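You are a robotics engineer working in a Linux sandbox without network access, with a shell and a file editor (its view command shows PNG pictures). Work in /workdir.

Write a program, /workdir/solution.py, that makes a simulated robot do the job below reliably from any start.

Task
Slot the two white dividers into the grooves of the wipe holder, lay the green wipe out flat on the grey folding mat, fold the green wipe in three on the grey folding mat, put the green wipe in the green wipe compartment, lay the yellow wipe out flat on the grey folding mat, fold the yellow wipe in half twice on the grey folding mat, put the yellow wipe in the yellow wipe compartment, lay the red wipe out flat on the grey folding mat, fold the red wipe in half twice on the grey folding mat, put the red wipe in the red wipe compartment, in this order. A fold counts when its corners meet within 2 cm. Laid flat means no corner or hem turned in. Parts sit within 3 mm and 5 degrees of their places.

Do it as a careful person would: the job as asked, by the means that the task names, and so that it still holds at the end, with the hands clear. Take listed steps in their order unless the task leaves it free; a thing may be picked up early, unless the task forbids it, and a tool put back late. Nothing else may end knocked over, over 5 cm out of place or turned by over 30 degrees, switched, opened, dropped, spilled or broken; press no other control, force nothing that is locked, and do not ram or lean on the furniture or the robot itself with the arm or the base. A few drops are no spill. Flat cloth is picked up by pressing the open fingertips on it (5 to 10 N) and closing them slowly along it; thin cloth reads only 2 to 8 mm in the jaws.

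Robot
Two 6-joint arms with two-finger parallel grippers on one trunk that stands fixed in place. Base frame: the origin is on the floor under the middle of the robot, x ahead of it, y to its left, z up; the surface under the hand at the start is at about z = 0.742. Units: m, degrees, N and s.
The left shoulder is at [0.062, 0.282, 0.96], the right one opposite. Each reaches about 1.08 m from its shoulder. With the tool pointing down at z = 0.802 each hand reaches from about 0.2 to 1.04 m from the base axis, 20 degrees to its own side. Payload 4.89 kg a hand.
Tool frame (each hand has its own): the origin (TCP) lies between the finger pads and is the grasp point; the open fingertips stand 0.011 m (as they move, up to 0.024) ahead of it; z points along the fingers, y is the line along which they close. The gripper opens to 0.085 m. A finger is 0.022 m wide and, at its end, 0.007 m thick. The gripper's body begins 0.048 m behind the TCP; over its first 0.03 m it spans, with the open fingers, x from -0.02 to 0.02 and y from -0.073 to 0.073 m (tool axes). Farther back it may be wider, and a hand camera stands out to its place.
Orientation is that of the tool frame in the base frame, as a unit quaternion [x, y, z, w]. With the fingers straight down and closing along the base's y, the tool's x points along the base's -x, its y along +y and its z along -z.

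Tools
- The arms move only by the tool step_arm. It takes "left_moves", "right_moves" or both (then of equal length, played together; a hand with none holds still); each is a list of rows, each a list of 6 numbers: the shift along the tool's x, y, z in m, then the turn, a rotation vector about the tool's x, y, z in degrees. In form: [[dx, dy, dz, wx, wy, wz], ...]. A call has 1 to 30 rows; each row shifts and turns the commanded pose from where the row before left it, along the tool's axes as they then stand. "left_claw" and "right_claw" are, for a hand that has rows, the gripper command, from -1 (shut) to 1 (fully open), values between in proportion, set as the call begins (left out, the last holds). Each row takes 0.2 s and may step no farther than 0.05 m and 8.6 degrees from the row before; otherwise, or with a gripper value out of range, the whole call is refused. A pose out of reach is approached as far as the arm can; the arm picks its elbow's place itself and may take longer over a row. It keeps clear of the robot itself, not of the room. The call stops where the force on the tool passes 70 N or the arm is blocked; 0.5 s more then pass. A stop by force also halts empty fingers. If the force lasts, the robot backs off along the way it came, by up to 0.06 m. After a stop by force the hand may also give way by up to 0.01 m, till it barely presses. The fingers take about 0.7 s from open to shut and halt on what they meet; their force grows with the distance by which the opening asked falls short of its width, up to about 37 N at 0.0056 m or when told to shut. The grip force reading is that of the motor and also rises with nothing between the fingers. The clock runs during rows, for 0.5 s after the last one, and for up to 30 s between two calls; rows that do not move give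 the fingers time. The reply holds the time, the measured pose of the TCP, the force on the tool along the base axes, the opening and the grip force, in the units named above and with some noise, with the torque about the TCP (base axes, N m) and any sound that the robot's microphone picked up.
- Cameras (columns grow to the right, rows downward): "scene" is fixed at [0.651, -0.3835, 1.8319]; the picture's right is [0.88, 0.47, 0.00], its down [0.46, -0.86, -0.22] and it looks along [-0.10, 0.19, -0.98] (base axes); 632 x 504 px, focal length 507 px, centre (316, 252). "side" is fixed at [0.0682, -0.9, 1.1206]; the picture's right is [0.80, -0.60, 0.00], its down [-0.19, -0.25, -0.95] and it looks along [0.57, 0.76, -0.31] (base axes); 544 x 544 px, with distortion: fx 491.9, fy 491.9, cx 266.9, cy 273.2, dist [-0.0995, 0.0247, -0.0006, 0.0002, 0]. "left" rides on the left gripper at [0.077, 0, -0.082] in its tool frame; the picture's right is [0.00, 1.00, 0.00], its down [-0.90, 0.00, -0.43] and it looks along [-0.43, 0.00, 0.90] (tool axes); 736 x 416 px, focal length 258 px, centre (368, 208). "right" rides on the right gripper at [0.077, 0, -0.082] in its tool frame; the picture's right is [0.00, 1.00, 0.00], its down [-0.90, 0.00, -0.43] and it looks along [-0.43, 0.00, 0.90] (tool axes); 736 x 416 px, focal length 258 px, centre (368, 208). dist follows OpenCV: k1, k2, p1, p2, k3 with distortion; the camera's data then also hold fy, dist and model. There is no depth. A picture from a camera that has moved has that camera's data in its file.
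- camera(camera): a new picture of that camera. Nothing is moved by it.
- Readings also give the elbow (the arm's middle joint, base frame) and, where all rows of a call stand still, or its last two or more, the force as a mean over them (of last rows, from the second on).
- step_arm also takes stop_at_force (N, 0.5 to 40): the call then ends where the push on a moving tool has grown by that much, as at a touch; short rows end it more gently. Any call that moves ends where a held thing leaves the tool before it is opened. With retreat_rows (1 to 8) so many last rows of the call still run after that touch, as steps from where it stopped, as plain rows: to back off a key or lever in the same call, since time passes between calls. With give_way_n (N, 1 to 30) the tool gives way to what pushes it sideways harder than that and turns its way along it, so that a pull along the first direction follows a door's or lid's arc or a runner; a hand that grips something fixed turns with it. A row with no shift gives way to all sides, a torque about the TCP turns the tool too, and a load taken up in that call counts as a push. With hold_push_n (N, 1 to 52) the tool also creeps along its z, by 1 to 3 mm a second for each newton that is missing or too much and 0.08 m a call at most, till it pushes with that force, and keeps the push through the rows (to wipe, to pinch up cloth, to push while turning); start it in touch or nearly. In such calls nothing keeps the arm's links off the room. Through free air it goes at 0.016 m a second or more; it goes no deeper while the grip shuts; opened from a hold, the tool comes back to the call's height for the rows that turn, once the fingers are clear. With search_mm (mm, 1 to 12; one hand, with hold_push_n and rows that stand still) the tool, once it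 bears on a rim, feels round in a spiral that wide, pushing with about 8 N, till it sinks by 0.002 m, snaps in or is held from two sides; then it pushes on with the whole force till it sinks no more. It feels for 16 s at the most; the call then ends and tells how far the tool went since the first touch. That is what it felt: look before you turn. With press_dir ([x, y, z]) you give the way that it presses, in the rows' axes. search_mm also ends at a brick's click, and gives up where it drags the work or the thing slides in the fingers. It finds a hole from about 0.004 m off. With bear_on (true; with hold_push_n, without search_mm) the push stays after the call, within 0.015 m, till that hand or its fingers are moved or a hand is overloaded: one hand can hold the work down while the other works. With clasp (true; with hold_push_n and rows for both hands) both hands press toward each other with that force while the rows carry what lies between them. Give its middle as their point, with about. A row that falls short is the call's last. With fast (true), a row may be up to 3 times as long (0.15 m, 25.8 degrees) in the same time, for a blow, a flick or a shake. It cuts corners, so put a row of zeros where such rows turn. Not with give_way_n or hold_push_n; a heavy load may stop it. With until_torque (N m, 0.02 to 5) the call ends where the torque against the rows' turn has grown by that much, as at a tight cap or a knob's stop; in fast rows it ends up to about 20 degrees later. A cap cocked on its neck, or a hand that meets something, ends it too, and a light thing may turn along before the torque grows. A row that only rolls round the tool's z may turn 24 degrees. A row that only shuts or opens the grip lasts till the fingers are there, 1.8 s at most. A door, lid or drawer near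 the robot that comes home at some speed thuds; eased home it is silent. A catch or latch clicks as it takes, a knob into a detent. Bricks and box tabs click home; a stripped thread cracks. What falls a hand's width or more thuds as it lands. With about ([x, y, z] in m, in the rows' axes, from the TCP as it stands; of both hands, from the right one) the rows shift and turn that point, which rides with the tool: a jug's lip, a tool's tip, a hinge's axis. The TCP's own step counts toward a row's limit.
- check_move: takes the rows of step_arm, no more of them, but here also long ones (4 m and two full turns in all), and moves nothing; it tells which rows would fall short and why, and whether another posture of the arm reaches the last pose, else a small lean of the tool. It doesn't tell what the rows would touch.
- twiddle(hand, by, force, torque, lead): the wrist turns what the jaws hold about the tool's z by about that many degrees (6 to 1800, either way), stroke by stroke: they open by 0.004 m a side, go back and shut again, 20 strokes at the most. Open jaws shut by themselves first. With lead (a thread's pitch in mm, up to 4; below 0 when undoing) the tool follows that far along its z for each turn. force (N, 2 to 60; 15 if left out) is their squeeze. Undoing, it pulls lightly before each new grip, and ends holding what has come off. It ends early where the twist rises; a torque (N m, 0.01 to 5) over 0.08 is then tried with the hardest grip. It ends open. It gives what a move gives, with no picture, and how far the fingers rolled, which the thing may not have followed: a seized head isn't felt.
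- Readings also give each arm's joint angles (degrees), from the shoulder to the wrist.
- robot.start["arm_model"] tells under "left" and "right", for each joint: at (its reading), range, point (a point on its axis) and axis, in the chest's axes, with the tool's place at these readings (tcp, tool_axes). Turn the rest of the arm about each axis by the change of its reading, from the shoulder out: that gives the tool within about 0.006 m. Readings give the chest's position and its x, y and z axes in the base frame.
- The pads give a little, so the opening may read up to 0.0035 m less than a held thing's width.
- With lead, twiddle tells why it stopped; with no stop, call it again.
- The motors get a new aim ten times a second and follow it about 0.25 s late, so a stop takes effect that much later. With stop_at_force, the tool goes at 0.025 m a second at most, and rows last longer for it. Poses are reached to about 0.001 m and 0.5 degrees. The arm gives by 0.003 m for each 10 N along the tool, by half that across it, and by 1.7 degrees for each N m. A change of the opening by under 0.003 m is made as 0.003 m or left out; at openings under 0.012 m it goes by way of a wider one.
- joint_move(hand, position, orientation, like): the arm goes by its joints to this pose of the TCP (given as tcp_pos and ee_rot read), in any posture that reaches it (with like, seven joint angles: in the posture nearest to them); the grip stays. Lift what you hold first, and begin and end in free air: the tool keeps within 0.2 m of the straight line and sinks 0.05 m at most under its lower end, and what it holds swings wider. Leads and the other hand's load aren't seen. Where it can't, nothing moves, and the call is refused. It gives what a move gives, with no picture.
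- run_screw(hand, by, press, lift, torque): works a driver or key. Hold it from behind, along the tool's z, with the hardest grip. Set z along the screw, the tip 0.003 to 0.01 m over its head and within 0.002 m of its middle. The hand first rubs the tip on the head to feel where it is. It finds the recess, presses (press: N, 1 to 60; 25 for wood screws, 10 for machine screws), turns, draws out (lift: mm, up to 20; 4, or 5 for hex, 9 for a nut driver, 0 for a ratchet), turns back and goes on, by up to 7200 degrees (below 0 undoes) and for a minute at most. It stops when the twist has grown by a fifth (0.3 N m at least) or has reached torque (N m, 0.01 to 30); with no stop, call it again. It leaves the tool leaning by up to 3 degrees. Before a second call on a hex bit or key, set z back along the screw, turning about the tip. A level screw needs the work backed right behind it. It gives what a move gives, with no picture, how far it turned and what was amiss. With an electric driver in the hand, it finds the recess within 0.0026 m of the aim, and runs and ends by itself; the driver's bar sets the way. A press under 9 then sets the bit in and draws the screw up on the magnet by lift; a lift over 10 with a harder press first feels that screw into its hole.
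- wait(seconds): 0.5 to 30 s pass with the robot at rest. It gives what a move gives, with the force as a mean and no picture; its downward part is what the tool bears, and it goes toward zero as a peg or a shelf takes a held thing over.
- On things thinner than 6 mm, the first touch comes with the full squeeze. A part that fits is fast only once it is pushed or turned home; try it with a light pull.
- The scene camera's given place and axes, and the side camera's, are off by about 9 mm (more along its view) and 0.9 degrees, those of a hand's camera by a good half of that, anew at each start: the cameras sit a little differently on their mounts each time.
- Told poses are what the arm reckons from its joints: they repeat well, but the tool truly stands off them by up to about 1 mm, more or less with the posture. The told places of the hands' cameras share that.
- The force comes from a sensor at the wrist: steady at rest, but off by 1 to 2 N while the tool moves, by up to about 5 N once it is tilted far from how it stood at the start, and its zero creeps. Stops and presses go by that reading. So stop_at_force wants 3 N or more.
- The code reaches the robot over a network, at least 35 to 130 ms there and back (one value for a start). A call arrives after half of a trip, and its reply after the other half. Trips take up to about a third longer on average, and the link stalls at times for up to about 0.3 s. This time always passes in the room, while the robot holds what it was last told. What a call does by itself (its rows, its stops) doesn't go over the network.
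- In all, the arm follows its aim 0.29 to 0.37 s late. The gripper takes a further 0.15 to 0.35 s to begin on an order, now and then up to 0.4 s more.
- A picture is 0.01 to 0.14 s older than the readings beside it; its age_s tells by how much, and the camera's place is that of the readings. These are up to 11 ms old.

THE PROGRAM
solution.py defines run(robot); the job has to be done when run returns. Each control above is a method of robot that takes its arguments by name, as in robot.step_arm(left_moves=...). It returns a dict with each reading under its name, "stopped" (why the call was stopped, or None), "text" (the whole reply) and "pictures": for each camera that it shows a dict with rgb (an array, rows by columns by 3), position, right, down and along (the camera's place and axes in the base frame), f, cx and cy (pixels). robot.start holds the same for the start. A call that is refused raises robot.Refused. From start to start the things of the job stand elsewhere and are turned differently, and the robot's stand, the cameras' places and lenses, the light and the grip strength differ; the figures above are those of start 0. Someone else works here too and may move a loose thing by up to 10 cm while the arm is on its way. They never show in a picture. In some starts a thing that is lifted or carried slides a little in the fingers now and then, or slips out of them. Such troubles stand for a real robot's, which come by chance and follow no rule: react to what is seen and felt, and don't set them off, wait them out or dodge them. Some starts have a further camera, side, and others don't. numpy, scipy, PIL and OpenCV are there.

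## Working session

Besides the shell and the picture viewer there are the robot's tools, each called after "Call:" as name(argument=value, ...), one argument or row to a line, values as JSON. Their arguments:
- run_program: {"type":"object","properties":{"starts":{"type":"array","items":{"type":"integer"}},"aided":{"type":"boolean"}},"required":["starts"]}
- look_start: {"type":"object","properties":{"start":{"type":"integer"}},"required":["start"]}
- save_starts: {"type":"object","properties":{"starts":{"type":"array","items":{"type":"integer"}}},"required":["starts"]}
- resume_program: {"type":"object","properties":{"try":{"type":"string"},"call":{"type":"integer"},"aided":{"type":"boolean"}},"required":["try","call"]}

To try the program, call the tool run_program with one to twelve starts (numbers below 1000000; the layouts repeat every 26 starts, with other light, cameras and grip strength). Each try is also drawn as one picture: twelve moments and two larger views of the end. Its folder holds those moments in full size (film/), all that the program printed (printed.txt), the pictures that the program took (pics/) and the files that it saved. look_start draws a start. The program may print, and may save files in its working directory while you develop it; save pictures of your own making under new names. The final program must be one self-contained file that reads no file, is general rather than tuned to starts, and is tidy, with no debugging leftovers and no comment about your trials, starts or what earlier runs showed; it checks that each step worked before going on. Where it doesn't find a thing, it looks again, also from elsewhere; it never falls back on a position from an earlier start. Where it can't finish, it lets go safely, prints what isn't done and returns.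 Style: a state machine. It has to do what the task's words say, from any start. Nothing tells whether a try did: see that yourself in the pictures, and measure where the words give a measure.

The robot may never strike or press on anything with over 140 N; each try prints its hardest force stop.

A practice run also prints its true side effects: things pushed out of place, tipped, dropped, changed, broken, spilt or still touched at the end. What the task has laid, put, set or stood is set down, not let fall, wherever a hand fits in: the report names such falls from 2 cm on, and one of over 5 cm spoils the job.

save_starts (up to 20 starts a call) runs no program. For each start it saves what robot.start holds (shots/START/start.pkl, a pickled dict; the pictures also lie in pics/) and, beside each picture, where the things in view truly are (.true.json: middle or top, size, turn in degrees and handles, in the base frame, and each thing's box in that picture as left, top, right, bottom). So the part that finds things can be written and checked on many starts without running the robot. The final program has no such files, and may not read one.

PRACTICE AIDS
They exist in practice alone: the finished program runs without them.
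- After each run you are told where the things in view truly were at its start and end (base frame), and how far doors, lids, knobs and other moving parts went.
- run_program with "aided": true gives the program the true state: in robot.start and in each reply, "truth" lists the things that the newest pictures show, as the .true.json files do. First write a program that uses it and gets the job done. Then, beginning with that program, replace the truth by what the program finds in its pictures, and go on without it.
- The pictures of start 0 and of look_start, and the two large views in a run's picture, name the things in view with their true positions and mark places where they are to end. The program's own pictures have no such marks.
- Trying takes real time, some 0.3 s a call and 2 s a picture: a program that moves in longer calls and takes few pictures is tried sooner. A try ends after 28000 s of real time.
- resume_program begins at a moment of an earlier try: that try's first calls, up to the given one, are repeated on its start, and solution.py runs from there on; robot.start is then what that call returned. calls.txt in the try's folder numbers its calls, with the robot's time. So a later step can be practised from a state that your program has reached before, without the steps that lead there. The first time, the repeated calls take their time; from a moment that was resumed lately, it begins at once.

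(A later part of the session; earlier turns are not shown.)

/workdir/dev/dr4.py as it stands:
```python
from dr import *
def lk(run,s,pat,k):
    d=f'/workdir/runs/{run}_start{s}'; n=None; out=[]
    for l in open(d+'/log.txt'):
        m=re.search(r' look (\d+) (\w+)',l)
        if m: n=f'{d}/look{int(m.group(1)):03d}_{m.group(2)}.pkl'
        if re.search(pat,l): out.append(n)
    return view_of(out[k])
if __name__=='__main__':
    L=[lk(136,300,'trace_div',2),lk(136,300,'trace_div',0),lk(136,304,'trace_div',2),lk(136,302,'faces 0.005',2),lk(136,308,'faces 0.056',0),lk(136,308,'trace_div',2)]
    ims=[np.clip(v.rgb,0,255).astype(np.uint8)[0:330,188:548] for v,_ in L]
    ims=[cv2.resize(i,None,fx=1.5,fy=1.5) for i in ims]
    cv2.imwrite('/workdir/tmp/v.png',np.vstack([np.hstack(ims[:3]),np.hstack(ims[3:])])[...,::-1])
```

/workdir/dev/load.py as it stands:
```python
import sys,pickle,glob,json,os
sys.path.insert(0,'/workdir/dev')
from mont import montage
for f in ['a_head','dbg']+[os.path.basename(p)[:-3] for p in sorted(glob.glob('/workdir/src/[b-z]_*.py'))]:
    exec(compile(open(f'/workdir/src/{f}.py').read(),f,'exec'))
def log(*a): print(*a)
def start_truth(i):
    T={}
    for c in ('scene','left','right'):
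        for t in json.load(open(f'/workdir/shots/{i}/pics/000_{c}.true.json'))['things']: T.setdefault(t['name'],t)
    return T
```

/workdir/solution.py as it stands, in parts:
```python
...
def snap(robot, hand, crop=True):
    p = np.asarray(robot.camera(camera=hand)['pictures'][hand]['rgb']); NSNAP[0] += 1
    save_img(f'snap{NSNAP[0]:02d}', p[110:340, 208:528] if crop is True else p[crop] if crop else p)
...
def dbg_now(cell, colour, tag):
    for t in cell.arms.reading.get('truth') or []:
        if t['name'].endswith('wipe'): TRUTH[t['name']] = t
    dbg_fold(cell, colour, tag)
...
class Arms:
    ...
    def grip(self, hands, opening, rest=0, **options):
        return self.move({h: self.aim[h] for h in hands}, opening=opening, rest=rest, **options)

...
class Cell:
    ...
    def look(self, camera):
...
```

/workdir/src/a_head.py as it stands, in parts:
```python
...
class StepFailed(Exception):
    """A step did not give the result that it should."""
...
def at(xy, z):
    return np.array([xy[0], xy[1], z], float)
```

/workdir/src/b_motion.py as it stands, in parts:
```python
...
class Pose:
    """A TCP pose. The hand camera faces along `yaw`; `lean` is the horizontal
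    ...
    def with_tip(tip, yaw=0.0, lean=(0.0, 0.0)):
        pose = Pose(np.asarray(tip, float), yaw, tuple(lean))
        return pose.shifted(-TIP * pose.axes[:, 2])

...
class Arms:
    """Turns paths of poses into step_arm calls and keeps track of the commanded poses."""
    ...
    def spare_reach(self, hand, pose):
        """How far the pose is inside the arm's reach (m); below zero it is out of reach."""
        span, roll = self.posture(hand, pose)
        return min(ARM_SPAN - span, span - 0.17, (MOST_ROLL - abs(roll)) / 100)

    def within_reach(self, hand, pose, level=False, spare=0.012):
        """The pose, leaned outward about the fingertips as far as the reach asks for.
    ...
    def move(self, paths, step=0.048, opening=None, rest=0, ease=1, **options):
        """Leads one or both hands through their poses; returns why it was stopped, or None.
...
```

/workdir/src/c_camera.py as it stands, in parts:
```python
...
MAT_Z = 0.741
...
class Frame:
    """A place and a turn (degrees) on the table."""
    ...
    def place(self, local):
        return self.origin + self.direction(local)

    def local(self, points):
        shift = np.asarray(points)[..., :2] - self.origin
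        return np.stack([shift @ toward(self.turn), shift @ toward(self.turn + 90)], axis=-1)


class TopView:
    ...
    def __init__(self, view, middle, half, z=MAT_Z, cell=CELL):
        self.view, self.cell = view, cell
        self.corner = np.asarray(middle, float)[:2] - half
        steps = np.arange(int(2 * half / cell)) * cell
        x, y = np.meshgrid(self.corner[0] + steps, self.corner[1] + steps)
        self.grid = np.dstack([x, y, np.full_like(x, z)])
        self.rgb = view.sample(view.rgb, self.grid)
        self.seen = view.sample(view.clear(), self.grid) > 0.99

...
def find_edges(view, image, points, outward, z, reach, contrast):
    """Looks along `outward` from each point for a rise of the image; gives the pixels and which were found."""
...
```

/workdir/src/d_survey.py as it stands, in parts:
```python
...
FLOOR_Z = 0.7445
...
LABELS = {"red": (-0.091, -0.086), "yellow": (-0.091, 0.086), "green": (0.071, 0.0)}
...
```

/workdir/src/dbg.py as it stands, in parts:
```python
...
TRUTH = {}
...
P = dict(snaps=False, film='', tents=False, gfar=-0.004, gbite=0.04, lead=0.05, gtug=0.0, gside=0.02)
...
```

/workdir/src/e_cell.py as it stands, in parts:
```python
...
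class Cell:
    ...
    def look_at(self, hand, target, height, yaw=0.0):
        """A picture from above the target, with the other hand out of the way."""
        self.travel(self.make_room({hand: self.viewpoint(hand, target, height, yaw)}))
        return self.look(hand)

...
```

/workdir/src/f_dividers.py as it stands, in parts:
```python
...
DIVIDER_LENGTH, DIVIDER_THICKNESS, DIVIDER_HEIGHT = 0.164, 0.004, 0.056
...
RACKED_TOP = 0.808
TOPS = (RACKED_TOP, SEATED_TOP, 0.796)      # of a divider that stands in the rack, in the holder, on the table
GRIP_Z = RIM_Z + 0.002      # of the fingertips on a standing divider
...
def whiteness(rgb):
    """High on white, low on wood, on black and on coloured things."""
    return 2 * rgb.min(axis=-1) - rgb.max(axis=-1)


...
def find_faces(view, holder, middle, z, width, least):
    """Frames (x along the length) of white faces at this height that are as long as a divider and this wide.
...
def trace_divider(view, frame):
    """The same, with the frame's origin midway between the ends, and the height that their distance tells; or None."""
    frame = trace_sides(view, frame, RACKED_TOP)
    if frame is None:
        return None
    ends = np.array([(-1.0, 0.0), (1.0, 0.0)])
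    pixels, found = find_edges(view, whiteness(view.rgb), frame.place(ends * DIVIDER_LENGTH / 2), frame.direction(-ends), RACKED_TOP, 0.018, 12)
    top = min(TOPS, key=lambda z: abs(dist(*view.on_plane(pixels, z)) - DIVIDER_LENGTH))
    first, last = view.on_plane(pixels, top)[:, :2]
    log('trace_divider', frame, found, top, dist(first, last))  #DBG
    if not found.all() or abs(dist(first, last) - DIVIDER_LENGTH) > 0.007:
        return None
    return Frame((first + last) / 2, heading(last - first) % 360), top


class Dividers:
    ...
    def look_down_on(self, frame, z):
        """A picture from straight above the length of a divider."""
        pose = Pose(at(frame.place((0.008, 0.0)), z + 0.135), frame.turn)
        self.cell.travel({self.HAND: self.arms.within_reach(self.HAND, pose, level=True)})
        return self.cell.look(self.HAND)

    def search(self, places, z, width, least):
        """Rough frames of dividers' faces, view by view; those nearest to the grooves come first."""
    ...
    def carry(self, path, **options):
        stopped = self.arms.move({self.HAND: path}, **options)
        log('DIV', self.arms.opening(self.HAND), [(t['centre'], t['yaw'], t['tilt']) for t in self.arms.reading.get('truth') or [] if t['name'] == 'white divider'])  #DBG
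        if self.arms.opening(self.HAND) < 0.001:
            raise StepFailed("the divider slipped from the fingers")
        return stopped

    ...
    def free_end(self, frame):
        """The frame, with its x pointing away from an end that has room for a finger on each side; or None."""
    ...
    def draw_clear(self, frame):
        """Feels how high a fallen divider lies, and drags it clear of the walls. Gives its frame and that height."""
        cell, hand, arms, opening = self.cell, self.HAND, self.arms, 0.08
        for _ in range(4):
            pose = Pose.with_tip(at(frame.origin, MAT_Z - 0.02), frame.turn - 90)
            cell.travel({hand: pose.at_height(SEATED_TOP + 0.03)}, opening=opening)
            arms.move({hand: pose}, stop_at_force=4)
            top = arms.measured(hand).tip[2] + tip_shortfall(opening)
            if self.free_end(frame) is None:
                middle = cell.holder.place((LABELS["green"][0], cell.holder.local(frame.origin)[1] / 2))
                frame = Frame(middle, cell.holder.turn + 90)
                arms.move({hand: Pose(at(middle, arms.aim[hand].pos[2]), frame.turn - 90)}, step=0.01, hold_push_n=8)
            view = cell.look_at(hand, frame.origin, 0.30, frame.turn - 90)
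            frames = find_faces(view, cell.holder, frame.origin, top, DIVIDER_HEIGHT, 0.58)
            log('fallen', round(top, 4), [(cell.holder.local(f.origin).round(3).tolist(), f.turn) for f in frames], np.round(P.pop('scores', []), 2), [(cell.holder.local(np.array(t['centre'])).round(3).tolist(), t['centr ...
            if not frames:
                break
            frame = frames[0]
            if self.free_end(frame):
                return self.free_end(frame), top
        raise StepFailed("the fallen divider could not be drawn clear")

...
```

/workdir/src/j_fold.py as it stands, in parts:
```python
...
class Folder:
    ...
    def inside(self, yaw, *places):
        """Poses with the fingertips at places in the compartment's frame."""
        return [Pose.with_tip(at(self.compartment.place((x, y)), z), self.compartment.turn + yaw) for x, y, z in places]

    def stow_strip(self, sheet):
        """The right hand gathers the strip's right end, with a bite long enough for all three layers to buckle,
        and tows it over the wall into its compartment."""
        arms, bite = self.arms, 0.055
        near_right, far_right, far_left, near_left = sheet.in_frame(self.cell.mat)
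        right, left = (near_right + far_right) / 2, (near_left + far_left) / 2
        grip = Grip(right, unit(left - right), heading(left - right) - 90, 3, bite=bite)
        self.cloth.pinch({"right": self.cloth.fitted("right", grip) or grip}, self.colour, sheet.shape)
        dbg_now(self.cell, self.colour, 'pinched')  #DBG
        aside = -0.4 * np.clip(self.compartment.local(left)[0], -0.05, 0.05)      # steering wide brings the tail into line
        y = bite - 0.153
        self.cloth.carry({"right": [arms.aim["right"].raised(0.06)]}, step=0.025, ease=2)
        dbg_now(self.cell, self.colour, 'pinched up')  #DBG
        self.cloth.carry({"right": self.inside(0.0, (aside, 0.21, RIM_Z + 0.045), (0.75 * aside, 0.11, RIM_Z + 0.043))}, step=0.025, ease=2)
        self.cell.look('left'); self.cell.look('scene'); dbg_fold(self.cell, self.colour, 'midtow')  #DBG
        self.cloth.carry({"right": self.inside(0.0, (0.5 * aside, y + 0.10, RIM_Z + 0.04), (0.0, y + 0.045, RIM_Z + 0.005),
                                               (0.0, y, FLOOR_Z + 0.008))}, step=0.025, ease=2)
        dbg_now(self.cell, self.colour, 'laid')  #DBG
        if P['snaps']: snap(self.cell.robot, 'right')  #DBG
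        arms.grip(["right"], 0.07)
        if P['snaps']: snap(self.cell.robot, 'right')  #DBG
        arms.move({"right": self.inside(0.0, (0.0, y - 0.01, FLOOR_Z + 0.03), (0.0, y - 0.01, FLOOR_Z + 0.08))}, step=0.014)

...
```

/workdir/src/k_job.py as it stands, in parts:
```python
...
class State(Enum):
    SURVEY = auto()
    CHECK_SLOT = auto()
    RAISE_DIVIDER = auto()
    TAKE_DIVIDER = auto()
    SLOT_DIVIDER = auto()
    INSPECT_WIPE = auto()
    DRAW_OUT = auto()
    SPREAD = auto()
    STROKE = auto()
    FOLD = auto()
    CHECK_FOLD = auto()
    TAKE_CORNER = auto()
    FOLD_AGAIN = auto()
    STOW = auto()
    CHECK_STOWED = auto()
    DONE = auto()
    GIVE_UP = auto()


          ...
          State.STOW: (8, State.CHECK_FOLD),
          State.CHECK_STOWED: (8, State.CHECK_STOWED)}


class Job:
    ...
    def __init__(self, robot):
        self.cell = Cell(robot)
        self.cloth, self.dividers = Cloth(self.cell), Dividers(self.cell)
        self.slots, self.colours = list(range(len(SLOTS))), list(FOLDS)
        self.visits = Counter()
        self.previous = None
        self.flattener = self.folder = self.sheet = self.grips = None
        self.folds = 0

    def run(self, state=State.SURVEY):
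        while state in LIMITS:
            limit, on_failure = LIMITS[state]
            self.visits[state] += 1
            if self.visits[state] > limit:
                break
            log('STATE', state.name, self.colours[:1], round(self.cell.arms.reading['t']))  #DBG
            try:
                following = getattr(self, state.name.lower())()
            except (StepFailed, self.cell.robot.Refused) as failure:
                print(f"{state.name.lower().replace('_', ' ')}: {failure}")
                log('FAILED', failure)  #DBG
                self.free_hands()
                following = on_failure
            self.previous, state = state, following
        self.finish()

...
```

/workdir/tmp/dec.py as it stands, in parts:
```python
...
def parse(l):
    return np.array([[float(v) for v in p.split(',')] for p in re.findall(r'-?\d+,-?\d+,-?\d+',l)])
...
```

View /workdir/tmp/v.png

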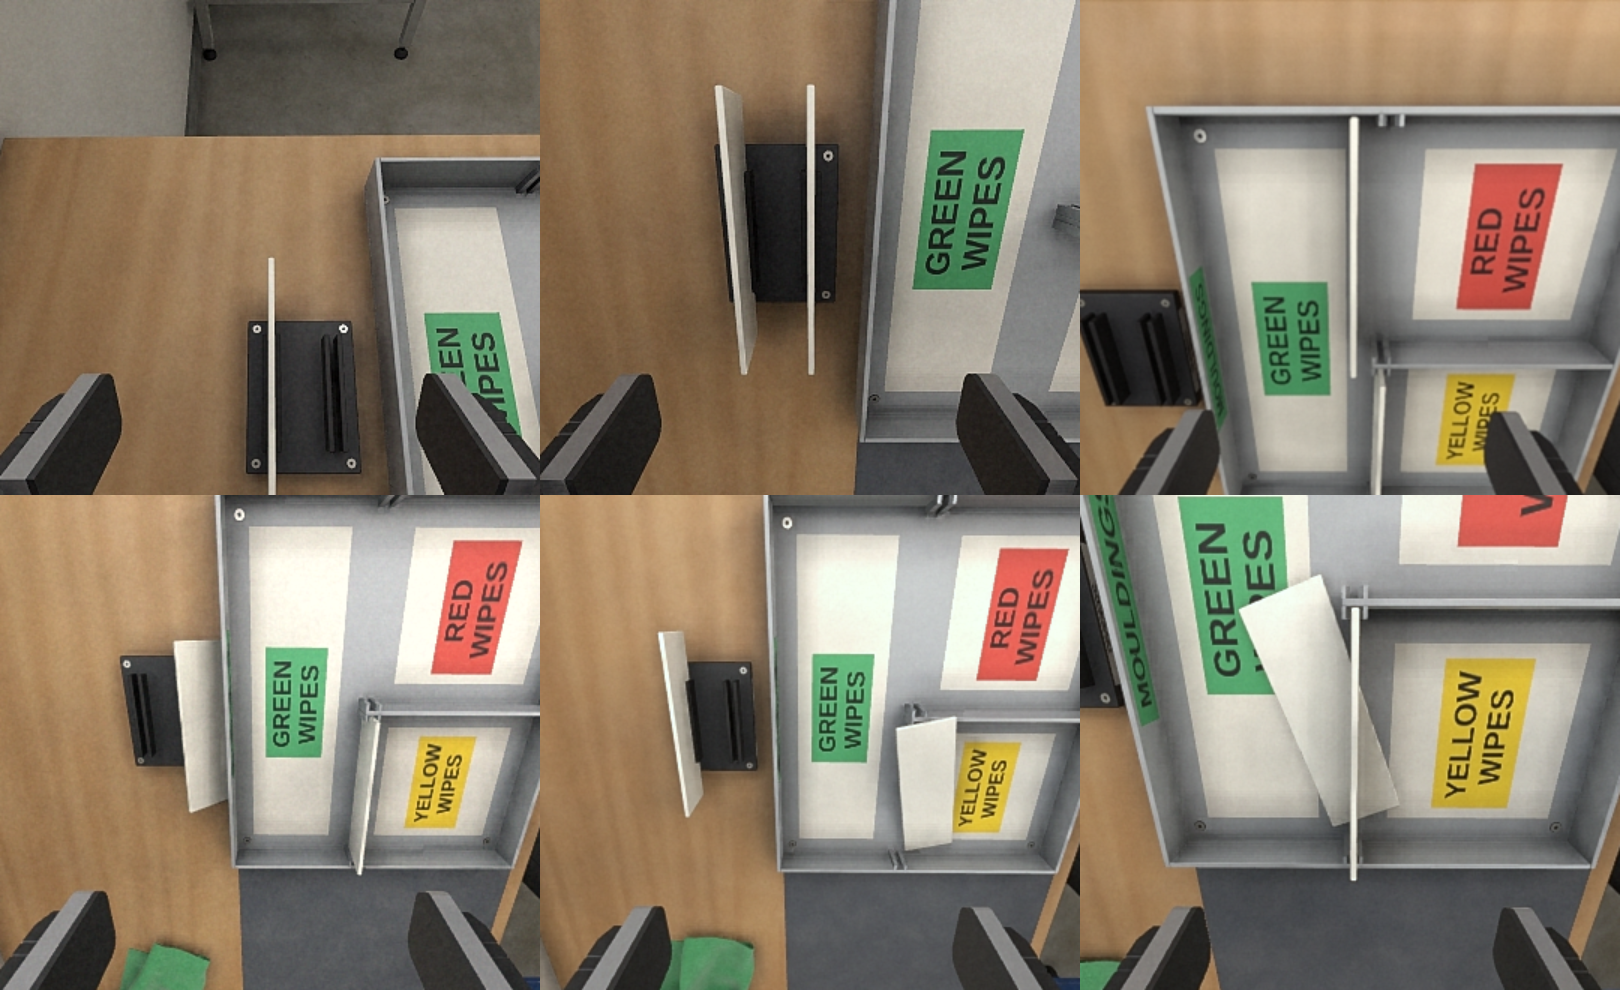

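```bash
cd /workdir; python3 - <<'E'
p='/workdir/src/f_dividers.py'; s=open(p).read()
s=s.replace('''    ends = np.array([(-1.0, 0.0), (1.0, 0.0)])
    pixels, found = find_edges(view, whiteness(view.rgb), frame''','''    ends = np.array([(-1.0, 0.0), (1.0, 0.0)])
    thin_lines = cv2.morphologyEx(whiteness(view.rgb), cv2.MORPH_TOPHAT, np.ones((1, 13), np.uint8))
    pixels, found = find_edges(view, thin_lines, frame''')
old=s[s.index("            if self.free_end(frame) is None:"):s.index('        raise StepFailed("the fallen divider could not')]
new='''            hemmed_in = self.free_end(frame) is None
            if hemmed_in:
                middle = cell.holder.place((LABELS["green"][0], cell.holder.local(frame.origin)[1] / 2))
                frame, top = Frame(middle, cell.holder.turn + 90), FLOOR_Z + DIVIDER_THICKNESS
                arms.move({hand: Pose(at(middle, arms.aim[hand].pos[2]), frame.turn - 90)}, step=0.01, hold_push_n=8)
            view = cell.look_at(hand, frame.origin, 0.30, frame.turn - 90)
            frames = find_faces(view, cell.holder, frame.origin, top, DIVIDER_HEIGHT, 0.58)
            log('fallen', round(top, 4), [(cell.holder.local(f.origin).round(3).tolist(), f.turn) for f in frames], np.round(P.pop('scores', []), 2), [(cell.holder.local(np.array(t['centre'])).round(3).tolist(), t['centre'][2], t['yaw'], t['tilt']) for t in TRUTH.get('white divider', [])])  #DBG
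            if not frames:
                break
            frame = frames[0]
            if not hemmed_in and self.free_end(frame):
                return self.free_end(frame), top
'''
s=s.replace(old,new).replace("for _ in range(4):\n            pose = Pose.with_tip(at(frame.origin, MAT_Z - 0.02)","for _ in range(5):\n            pose = Pose.with_tip(at(frame.origin, MAT_Z - 0.02)")
open(p,'w').write(s)
E
cat > dev/dr5.py <<'E'
from dr4 import *
import load
class R: start=pickle.load(open('/workdir/shots/14/start.pkl','rb'))
A=Arms(R)
for x in (0.895,0.945):
  for z in (0.806,0.88,0.9,0.92,0.943):
    p=Pose(np.array([x,-0.457,z]),90.); print(x,z,round(A.spare_reach('right',p),3),A.within_reach('right',p).lean,A.within_reach('right',p,level=True).lean)
E=[]
load.log=lambda *a:None
for s in range(300,312):
    for k in range(8):
        try: v,d=lk(136,s,'trace_div',k)
        except IndexError: break
        holder=Frame(*d['holder'])
        cam=v.position
        t=min((t for t in d['truth']['white divider'] if t['tilt']<30),key=lambda t:abs(t['centre'][0]-cam[0])+.2*abs(t['centre'][1]-cam[1]-.08))
        r=trace_divider(v,Frame(np.array(t['centre'][:2])+(0.002,0.002),90.))
        E.append((s,k,t['centre'][2]+.028,r and (r[1],(1000*(r[0].origin-t['centre'][:2])).round(1).tolist())))
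print(*E,sep='\n')
E
cd dev; python3 dr5.py
```

```text
0.895 0.806 0.082 (np.float64(0.0), np.float64(0.0)) (np.float64(0.0), np.float64(0.0))
0.895 0.88 0.069 (np.float64(0.0), np.float64(0.0)) (np.float64(0.0), np.float64(0.0))
0.895 0.9 0.065 (np.float64(0.0), np.float64(0.0)) (np.float64(0.0), np.float64(0.0))
0.895 0.92 0.059 (np.float64(0.0), np.float64(0.0)) (np.float64(0.0), np.float64(0.0))
0.895 0.943 0.053 (np.float64(0.0), np.float64(0.0)) (np.float64(0.0), np.float64(0.0))
0.945 0.806 0.032 (np.float64(0.0), np.float64(0.0)) (np.float64(0.0), np.float64(0.0))
0.945 0.88 0.02 (np.float64(0.0), np.float64(0.0)) (np.float64(0.0), np.float64(0.0))
0.945 0.9 0.015 (np.float64(0.0), np.float64(0.0)) (np.float64(0.0), np.float64(0.0))
0.945 0.92 0.011 (np.float64(2.9973668317495825), np.float64(-0.1256665266786186)) (np.float64(-3.6739403974420594e-16), np.float64(-6.0))
0.945 0.943 0.005 (np.float64(2.9973668317495825), np.float64(-0.1256665266786186)) (np.float64(-2.5717582782094417e-15), np.float64(-42.0))
(300, 0, 0.808, (0.808, [-0.2, 0.2]))
(300, 1, 0.796, (0.796, [-0.4, -0.1]))
(300, 2, 0.808, None)
(300, 3, 0.808, None)
(300, 4, 0.808, None)
(300, 5, 0.808, None)
(300, 6, 0.808, None)
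(300, 7, 0.808, None)
(301, 0, 0.808, (0.808, [0.4, 0.8]))
(301, 1, 0.808, (0.808, [0.6, 0.9]))
(301, 2, 0.8, None)
(302, 0, 0.808, (0.808, [-0.6, 1.5]))
(302, 1, 0.808, (0.808, [-0.6, 1.2]))
(303, 0, 0.808, (0.808, [1.5, -0.8]))
(303, 1, 0.808, (0.808, [1.5, -0.5]))
(303, 2, 0.8, None)
(304, 0, 0.808, (0.808, [0.4, -0.8]))
(304, 1, 0.808, (0.808, [0.3, -0.8]))
(304, 2, 0.8, (0.8, [0.9, -0.9]))
(304, 3, 0.8, (0.8, [0.6, -1.3]))
(304, 4, 0.8, (0.8, [-0.2, -1.0]))
(304, 5, 0.8, (0.8, [0.2, -1.7]))
(305, 0, 0.808, (0.808, [-1.1, -0.7]))
(305, 1, 0.808, (0.808, [-1.1, -0.7]))
(305, 2, 0.797, (0.796, [-1.6, -0.3]))
(306, 0, 0.808, (0.808, [1.8, -0.8]))
(306, 1, 0.808, (0.808, [2.0, -0.4]))
(306, 2, 0.797, (0.796, [1.4, -0.3]))
(307, 0, 0.808, (0.808, [0.5, 1.6]))
(307, 1, 0.808, (0.808, [0.5, 1.7]))
(307, 2, 0.808, (0.808, [0.7, 1.1]))
(308, 0, 0.808, (0.808, [1.5, -0.0]))
(308, 1, 0.808, (0.808, [1.4, -0.3]))
(308, 2, 0.804, (0.808, [1.3, -1.9]))
(308, 3, 0.804, (0.808, [1.5, -1.2]))
(308, 4, 0.804, (0.808, [1.7, -1.4]))
(309, 0, 0.808, (0.808, [-0.8, -1.3]))
(309, 1, 0.808, (0.808, [-0.7, -0.8]))
(309, 2, 0.797, (0.8, [-0.8, -1.8]))
(310, 0, 0.808, (0.808, [1.1, -0.7]))
(310, 1, 0.808, (0.808, [0.9, -0.9]))
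(310, 2, 0.797, (0.796, [1.5, -1.1]))
(311, 0, 0.808, (0.808, [-0.3, -0.6]))
(311, 1, 0.808, (0.808, [-0.2, -0.4]))
(311, 2, 0.8, None)
```

```bash
cd /workdir; python3 - <<'E'
p='/workdir/src/f_dividers.py'; s=open(p).read()
s=s.replace("self.arms.within_reach(self.HAND, pose, level=True)})\n        return self.cell.look(self.HAND)","self.arms.within_reach(self.HAND, pose, spare=0.002)})\n        return self.cell.look(self.HAND)")
s=s.replace("SEATED_TOP, 0.796)  ","SEATED_TOP, 0.7965) ")
open(p,'w').write(s)
p='/workdir/src/j_fold.py'; s=open(p).read()
old=s[s.index("        self.cloth.carry({\"right\": self.inside(0.0, (aside, 0.21"):s.index("        dbg_now(self.cell, self.colour, 'laid')  #DBG\n        if P['snaps']: snap(self.cell.robot, 'right')  #DBG\n        arms.grip([\"right\"], 0.07)")]
print(old)
E
cat > final.sh <<'E'
#!/bin/bash
# builds the self-contained solution.py
python3 - <<'P'
import glob,re,ast,builtins
text=''.join(open(f).read() for f in sorted(glob.glob('/workdir/src/[a-k]_*.py')))
text='\n'.join(l for l in text.split('\n') if not l.endswith('#DBG'))
text=re.sub(r'\n+(# -{20,})',r'\n\n\n\1',text).rstrip('\n')+'\n'
assert not re.search(r'\bP\[|\bP\.|(?<![.\w])log\(|dbg_|snap\(|TRUTH|truth|open\(\'|import time',text)
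tree=ast.parse(text)
defined={n.name for n in ast.walk(tree) if isinstance(n,(ast.FunctionDef,ast.ClassDef))}|{n.id for n in ast.walk(tree) if isinstance(n,ast.Name) and isinstance(n.ctx,ast.Store)}|{n.arg for n in ast.walk(tree) if isinstance(n,ast.arg)}|{(a.asname or a.name) for n in ast.walk(tree) if isinstance(n,(ast.Import,ast.ImportFrom)) for a in n.names}|{n.name for n in ast.walk(tree) if isinstance(n,ast.ExceptHandler)}
used={n.id for n in ast.walk(tree) if isinstance(n,ast.Name) and isinstance(n.ctx,ast.Load)}
attrs={n.attr for n in ast.walk(tree) if isinstance(n,ast.Attribute) and isinstance(n.ctx,ast.Load)}
print('undefined',used-defined-set(dir(builtins)))
print('unused',sorted(x for x in defined-used-attrs if x and not x.startswith('__')))
print('attrs set, never read',{n.attr for n in ast.walk(tree) if isinstance(n,ast.Attribute) and isinstance(n.ctx,ast.Store)}-attrs)
open('/workdir/solution.py','w').write(text); print(text.count('\n'),'lines; longest',max(map(len,text.split('\n'))))
P
E
chmod +x final.sh; ./final.sh; cat src/g_shape.py src/i_flat.py
```

```text
        self.cloth.carry({"right": self.inside(0.0, (aside, 0.21, RIM_Z + 0.045), (0.75 * aside, 0.11, RIM_Z + 0.043))}, step=0.025, ease=2)
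        self.cell.look('left'); self.cell.look('scene'); dbg_fold(self.cell, self.colour, 'midtow')  #DBG
        self.cloth.carry({"right": self.inside(0.0, (0.5 * aside, y + 0.10, RIM_Z + 0.04), (0.0, y + 0.045, RIM_Z + 0.005),
                                               (0.0, y, FLOOR_Z + 0.008))}, step=0.025, ease=2)

undefined set()
unused ['GIVE_UP', '_', 'check_fold', 'check_slot', 'check_stowed', 'fold_again', 'inspect_wipe', 'raise_divider', 'slot_divider', 'take_divider']
attrs set, never read {'view'}
1936 lines; longest 151

# ---------------------------------------------------------------- the outline of a wipe

WIPE_SIDE = 0.277
FRINGE = 0.003              # an outline runs this far outside the hem
SATURATION = {"green": 0.2, "yellow": 0.36, "red": 0.3}     # the least that each wipe shows


@dataclass
class Corner:
    """A point of an outline where two straight stretches meet."""
    point: np.ndarray
    edges: tuple            # unit vectors along the two stretches, away from the point
    lengths: tuple          # how far each of them stays straight
    angle: float
    blunt: float            # how far the outline stays behind the point


def line_through(points):
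    middle = points.mean(axis=0)
    along = np.linalg.svd(points - middle, full_matrices=False)[2][0]
    return middle, along * np.sign(along @ (points[-1] - points[0]))


def meeting(first, second):
    (p, u), (q, v) = first, second
    return p + u * cross(q - p, v) / cross(u, v)


class Shape:
    """The outline of a wipe on the table, anticlockwise, with a point every millimetre."""

    def __init__(self, outline):
        outline = ndimage.gaussian_filter1d(np.asarray(outline, float), 1.5, axis=0, mode="wrap")
        if cv2.contourArea(outline.astype(np.float32), oriented=True) < 0:
            outline = outline[::-1]
        loop = np.vstack([outline, outline[:1]])
        run = np.r_[0.0, np.cumsum(np.linalg.norm(np.diff(loop, axis=0), axis=1))]
        steps = np.arange(0.0, run[-1], 0.001)
        self.points = np.c_[np.interp(steps, run, loop[:, 0]), np.interp(steps, run, loop[:, 1])]
        self._millimetres = (1000 * self.points).astype(np.float32)
        moments = cv2.moments(self._millimetres)
        self.area = moments["m00"] * 1e-6
        self.middle = np.array([moments["m10"], moments["m01"]]) / moments["m00"] / 1000

    def depth(self, point):
        """How far the point is inside the outline; below zero it is outside."""
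        return cv2.pointPolygonTest(self._millimetres, tuple(1000.0 * np.asarray(point[:2])), True) / 1000

    def stretch(self, index, first, last):
        """The points from `first` to `last` millimetres on from a point; negative counts backward."""
        way = 1 if last >= first else -1
        return self.points[(index + np.arange(first, last + way, way)) % len(self.points)]

    def inward(self, index, span=12):
        ends = self.stretch(index, -span, span)
        return perp(unit(ends[-1] - ends[0]))

    def corners(self):
        before = self.points - np.roll(self.points, 20, axis=0)
        after = np.roll(self.points, -20, axis=0) - self.points
        bend = np.degrees(np.arctan2(cross(before.T, after.T), (before * after).sum(axis=1)))
        peaks = np.flatnonzero((bend > 35) & (bend == ndimage.maximum_filter1d(bend, 41, mode="wrap")))
        corners = []
        for index in peaks:
            lines = [line_through(self.stretch(index, 10 * way, 50 * way)) for way in (1, -1)]
            angle = np.degrees(np.arccos(np.clip(lines[0][1] @ lines[1][1], -1, 1)))
            if 25 < angle < 140:
                point = meeting(*lines)
                reaches = [self._straight(index, way, point) for way in (1, -1)]
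                corners.append(Corner(point, tuple(line[1] for line in lines), tuple(reaches), angle, -self.depth(point)))
        return corners

    def frame_corners(self):
        """The corners, anticlockwise, of the quadrilateral that the middle parts of four sides make."""
        corners = cv2.boxPoints(cv2.minAreaRect(self._millimetres)) / 1000.0
        if cross(corners[1] - corners[0], corners[2] - corners[1]) < 0:
            corners = corners[::-1]
        for band in (0.03, 0.012):
            lines = []
            for a, b in zip(corners, np.roll(corners, -1, axis=0)):
                along, aside = (self.points - a) @ unit(b - a) / dist(a, b), cross(unit(b - a), (self.points - a).T)
                chosen = np.flatnonzero((np.abs(along - 0.5) < 0.36) & (np.abs(aside) < band))
                lines.append(line_through(self.points[chosen]) if len(chosen) > 20 else (a, unit(b - a)))
            corners = np.array([meeting(lines[k - 1], lines[k]) for k in range(4)])
        return corners

    def _straight(self, index, way, start):
        length = 0.0
        for last in range(30, 300, 5):
            points = self.stretch(index, 8 * way, last * way)
            sway = cross(unit(points[-1] - start), (points - start).T)
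            if np.abs(sway).max() > 0.004 + 0.02 * last / 1000:
                break
            length = dist(points[-1], start)
        return length


def wipe_mask(top, colour):
    smooth = cv2.GaussianBlur(top.rgb, (0, 0), 0.001 / top.cell)
    return colour_mask(smooth, colour, SATURATION[colour]) & top.seen


def wipe_shape(view, colour, holder, near, half=0.36, z=MAT_Z):
    """The outline of a wipe, and whether all of it is in view; or (None, False)."""
    top = TopView(view, near, half, z, cell=CELL if half < 0.4 else 2 * CELL)
    speck = 0.0021 / top.cell
    rays = np.c_[holder.place(WALL_LABEL[:, :2]), WALL_LABEL[:, 2]] - view.position
    wall_label = filled(top.to_pixels(view.position + rays * (z - view.position[2]) / rays[:, 2:]), top.seen.shape)
    mask = wipe_mask(top, colour) & ~(grown(wall_label, speck) & (colour == "green"))
    mask = opened(closed(opened(mask, speck), 2 * speck), speck)
    label = top.covered_by(Frame(holder.place(LABELS[colour]), holder.turn), np.add(LABEL_HALF, 0.012))
    for outline in outlines(mask)[:3]:
        if (filled(outline, mask.shape) & ~label).sum() * top.cell ** 2 > 0.003:
            border = grown(~np.pad(top.seen, 1), 3)[1:-1, 1:-1]
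            cut = border[outline[:, 1].astype(int), outline[:, 0].astype(int)].mean()
            return Shape(top.to_table(outline)), cut < 0.01
    return None, False


def has_moved(view, colour, shape):
    """Whether a close picture shows bare ground where the wipe was."""
    top = TopView(view, shape.middle, 0.25, cell=0.003)
    inside = ~grown(~filled(top.to_pixels(shape.points), top.seen.shape), 5) & ~grown(~top.seen, 6)
    inside &= np.linalg.norm(top.grid[..., :2] - view.position[:2], axis=-1) < 0.16
    bare = inside & ~wipe_mask(top, colour)
    log('moved?', int(inside.sum()), int(bare.sum()))  #DBG
    return bare.sum() > max(60, 0.15 * inside.sum())


# ---------------------------------------------------------------- laying a wipe out flat

KEEP_OUT_MIDDLE, KEEP_OUT_HALF = (0.035, 0.0), (0.215, 0.176)       # the holder with the dividers' rack
MOST_MISSING = 0.0135       # a corner of the outline that is blunter than this is turned in


class Sheet:
    """A wipe's outline, compared with the quadrilateral that its sides make."""

    def __init__(self, shape):
        self.shape, self.corners = shape, shape.frame_corners()
        following = np.roll(self.corners, -1, axis=0)
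        self.sides = np.linalg.norm(following - self.corners, axis=1)
        self.middle = self.corners.mean(axis=0)
        self.missing = np.array([-shape.depth(c) for c in self.corners])
        self.dents = np.array([max(-shape.depth(a + t * (b - a)) for t in np.linspace(0.15, 0.85, 15))
                               for a, b in zip(self.corners, following)])
        diagonals = np.linalg.norm(self.corners[:2] - self.corners[2:], axis=1)
        self.skew = abs(diagonals[0] - diagonals[1])

    def is_open(self):
        return self.sides.min() > 0.85 * WIPE_SIDE and np.ptp(self.sides) < 0.025 and self.dents.max() < 0.015

    def is_flat(self):
        return (self.is_open() and np.ptp(self.sides) < 0.014 and self.skew < 0.02
                and self.dents.max() < 0.007 and self.missing.max() < MOST_MISSING)

    def is_square_to(self, frame):
        return abs(wrap(heading(self.corners[1] - self.corners[0]) - frame.turn, 90)) < 12

    def size_in(self, frame):
        """The lengths of the right and the left side, and those of the near and the far side."""
        near_right, far_right, far_left, near_left = self.in_frame(frame)
        return np.array([(dist(near_right, far_right), dist(near_left, far_left)),
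                         (dist(near_right, near_left), dist(far_right, far_left))])

    def in_frame(self, frame):
        """The corners in the order near right, far right, far left, near left."""
        first = np.argmin(frame.local(self.corners).sum(axis=1))
        return np.roll(self.corners, -first, axis=0)


def squareness(corner):
    """From 0 to 1: how much a corner of the outline looks like one of the wipe's own."""
    angle = np.exp(-0.5 * ((corner.angle - 90) / 9) ** 2)
    sharp = np.exp(-0.5 * (max(0.0, corner.blunt - 0.004) / 0.005) ** 2)
    return float(angle * sharp * np.interp(min(corner.lengths), (0.0, 0.05), (0.3, 1.0)))


@dataclass(frozen=True)
class Hold:
    """A place on the outline where a hand may pinch; `along` is the way of the edge there."""
    point: np.ndarray
    inward: np.ndarray
    along: np.ndarray


def edge_hold(shape, index):
    return Hold(shape.points[index], shape.inward(index), perp(shape.inward(index)))


def corner_hold(corner, side, distance=0.018):
    along = corner.edges[side]
    return Hold(corner.point + distance * along, perp(along) * (1, -1)[side], along)


def pair_grips(left, right, mat):
    """Grips for the two hands, and their worth: best abreast, and so that spreading turns the wipe over."""
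    across = left.point - right.point
    line, lean = wrap(heading(across) - mat.turn - 90), spreading_lean(np.linalg.norm(across))
    turned_over = sum(np.sign(cross(hold.inward, across)) for hold in (left, right))
    grips = {}
    for h, hold in (("left", left), ("right", right)):
        facing = mat.turn + line - 90 * SIDE[h]
        grips[h] = Grip(hold.point, hold.inward, facing + wrap(heading(hold.along) - facing, 180), lean=lean)
    return np.interp(abs(line), (55, 95, 112, 115), (1.0, 0.6, 0.5, 0.0)) * (0.8 + 0.1 * turned_over), grips


def spreading_choices(shape):
    """Pairs of holds by which the wipe may be spread, each with a score."""
    corners = [c for c in shape.corners() if squareness(c) > 0.15]
    for k, a in enumerate(corners):
        for b in corners[:k]:
            way, apart = unit(b.point - a.point), dist(a.point, b.point)
            if apart < WIPE_SIDE + 0.025:
                sides = [int(np.argmax([edge @ w for edge in c.edges])) for c, w in ((a, way), (b, -way))]
                facing = min(a.edges[sides[0]] @ way, -b.edges[sides[1]] @ way)
                score = squareness(a) * squareness(b) * np.interp(facing, (-0.3, 0.9), (0.4, 1.0))
                if apart > WIPE_SIDE - 0.012 and min(a.lengths[sides[0]], b.lengths[sides[1]]) > 0.7 * apart:
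                    score *= 2.5        # a whole hem
                yield score * (1.0 if sides[0] != sides[1] else 0.7), corner_hold(a, sides[0]), corner_hold(b, sides[1])
        for side, length in enumerate(a.lengths):
            length = min(length, WIPE_SIDE)
            yield (0.45 * squareness(a) * length / WIPE_SIDE, corner_hold(a, side),
                   corner_hold(a, side, length - 0.025))
        for index in range(0, len(shape.points), 15):
            hold = edge_hold(shape, index)
            way, apart = unit(hold.point - a.point), dist(hold.point, a.point)
            side = int(np.argmax([edge @ way for edge in a.edges]))
            if apart < WIPE_SIDE and abs(hold.along @ way) > 0.5 and shape.depth(hold.point + BITE * hold.inward) > 0.008:
                yield 0.1 * squareness(a) * apart / WIPE_SIDE, corner_hold(a, side), hold


def hanging_choices(shape):
    """Holds by which one hand may take up the wipe: score, hold and the layers to reckon with."""
    for corner in shape.corners():
        if corner.angle > 60 and corner.blunt < 0.012:
            for side, length in enumerate(corner.lengths):
                yield (0.4 + squareness(corner)) * np.interp(length, (0.0, 0.1), (0.7, 1.0)), corner_hold(corner, side, 0.03), 2
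    for index in range(0, len(shape.points), 20):
        hold = edge_hold(shape, index)
        outlying = dist(hold.point, shape.middle) / WIPE_SIDE
        if shape.depth(hold.point + BITE * hold.inward) > 0.008:
            yield 0.4 * outlying, hold, 2
        for depth in (0.04, 0.07):
            middle = hold.point + depth * hold.inward
            if shape.depth(middle) > 0.025:
                for way in (hold.inward, hold.along):
                    yield 0.1 * outlying / (1 + 20 * depth), Hold(middle - BITE / 2 * way, way, perp(way)), 0


class Flattener:
    """Lays a crumpled wipe out on the mat, by hanging it from one hand or spreading it between two."""

    def __init__(self, cell, cloth, colour):
        self.cell, self.cloth, self.colour = cell, cloth, colour
        self.chance = np.random.default_rng(0)
        self.missed = []        # where pinches failed since the wipe was last lifted
        self.areas = []         # of the outlines from which it was spread
        self.top_corner = None  # of a folded wipe: the way from its middle to where the top layer has a free corner

    def is_stuck(self, shape):
        """Spreading does not open a wipe whose layers come up together."""
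        no_gain = len(self.areas) >= 3 and max(*self.areas[-2:], shape.area) < 1.1 * self.areas[-3]
        return no_gain or self.top_corner is not None

    def placed(self, hand, grip):
        """The grip, set on the ground under it; None where the hand does not fit or reach."""
        holder, middle = self.cell.holder, grip.edge + 0.4 * BITE * grip.inward
        across = Frame(middle, heading(grip.inward))
        hand_corners = holder.local(across.place(rectangle((0.0, 0.0), (0.052, 0.024))))
        if self.cell.mat.local(across.place(rectangle((0.0, 0.0), (0.027, 0.011))))[:, 0].min() < -MAT_HALF[0] - 0.018:
            return None
        if (np.abs(hand_corners - KEEP_OUT_MIDDLE) - KEEP_OUT_HALF).max(axis=1).min() > 0.0:
            return self.cloth.fitted(hand, grip)
        for colour, half in COMPARTMENT_HALF.items():
            if np.all(np.abs(hand_corners - LABELS[colour]) < half):
                return self.cloth.fitted(hand, replace(grip, ground=FLOOR_Z))
        return None

    def best(self, choices):
        """The best choice of grips that the hands can make; chance keeps it from going round in circles."""
        def worth(choice):
            score, grips = choice
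            misses = sum(dist(grip.edge, place) < 0.025 for grip in grips.values() for place in self.missed)
            return score * self.chance.uniform(0.85, 1.15) * 0.4 ** misses

        for score, grips in sorted(choices, key=worth, reverse=True):
            grips = {h: self.placed(h, grip) for h, grip in grips.items()}
            if all(grips.values()) and not self.cell.arms.would_meet({h: g.pose(g.opening) for h, g in grips.items()}):
                log('CHOICE', round(score, 2), [(h[0], self.cell.mat.local(g.edge).round(3), round(g.yaw), g.layers) for h, g in grips.items()])  #DBG
                return grips
        return None

    def take(self, grips, shape):
        self.missed += [grip.edge for grip in grips.values()]
        self.cloth.pinch(grips, self.colour, shape)
        self.missed = []

    def spreading_grips(self, shape):
        mat, choices = self.cell.mat, []
        for score, first, second in spreading_choices(shape):
            for worth, grips in (pair_grips(first, second, mat), pair_grips(second, first, mat)):
                if worth > 0 and dist(first.point, second.point) > 0.11:
                    choices.append((score * worth, grips))
        return self.best(choices)

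    def spread(self, shape, grips):
        self.take(grips, shape)
        self.areas.append(shape.area)
        self.cloth.spread()

    def draw_out(self, shape):
        choices, top_layer_only = [], self.is_stuck(shape)
        for score, hold, layers in hanging_choices(shape):
            if self.top_corner is not None:
                score *= np.exp(40 * (hold.point - shape.middle) @ self.top_corner) * (0.1 if layers else 1.0)
            for hand in HANDS:
                azimuth = heading(hold.point - self.cell.arms.shoulder[hand][:2])
                grip = Grip(hold.point, hold.inward, azimuth + wrap(heading(hold.along) - azimuth, 180), layers)
                weight = 1.0 if SIDE[hand] * (self.cell.mat.local(hold.point)[1] + 0.1) > 0 else 0.3
                choices.append((score * weight * (0.01 if top_layer_only and layers else 1.0), {hand: grip}))
        grips = self.best(choices)
        if grips is None:
            raise StepFailed("no hand can get at the wipe")
        self.take(grips, shape)
        self.areas, self.top_corner = [], None
        self.cloth.draw_out(*grips)

    def stroke_corners(self, sheet):
        for corner, missing in zip(sheet.corners, sheet.missing):
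            if missing > 0.010:
                way = unit(corner - sheet.middle)
                hand = "left" if self.cell.mat.local(corner)[1] > 0 else "right"
                self.cloth.stroke(hand, corner - (2 * missing + 0.035) * way, corner + 0.008 * way)
```

```bash
cd /workdir; python3 - <<'E'
p='/workdir/src/k_job.py'; s=open(p).read()
s=s.replace("    GIVE_UP = auto()\n","")
s=s.replace("""        self.visits = Counter()
        self.previous = None
""","""        self.visits = Counter()
        self.failures = (StepFailed, robot.Refused, *SHAPELESS)
        self.previous = None
""")
s=s.replace("except (StepFailed, self.cell.robot.Refused) as failure:","except self.failures as failure:")
s=s.replace("""          State.CHECK_STOWED: (8, State.CHECK_STOWED)}
""","""          State.CHECK_STOWED: (8, State.CHECK_STOWED)}
SHAPELESS = (ArithmeticError, IndexError, ValueError, cv2.error)        # what an outline that cannot be measured may raise
""")
open(p,'w').write(s)
p='/workdir/src/c_camera.py'; s=open(p).read()
s=s.replace("        self.view, self.cell = view, cell\n","        self.cell = cell\n")
open(p,'w').write(s)
E
grep -n 'top\.view' src/*.py; ./final.sh; cp -r src old/src_v18; cp solution.py old/final_R1.py; python3 -c "import solution"
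```

```text
undefined set()
unused ['_', 'check_fold', 'check_slot', 'check_stowed', 'fold_again', 'inspect_wipe', 'raise_divider', 'slot_divider', 'take_divider']
attrs set, never read set()
1937 lines; longest 151
```

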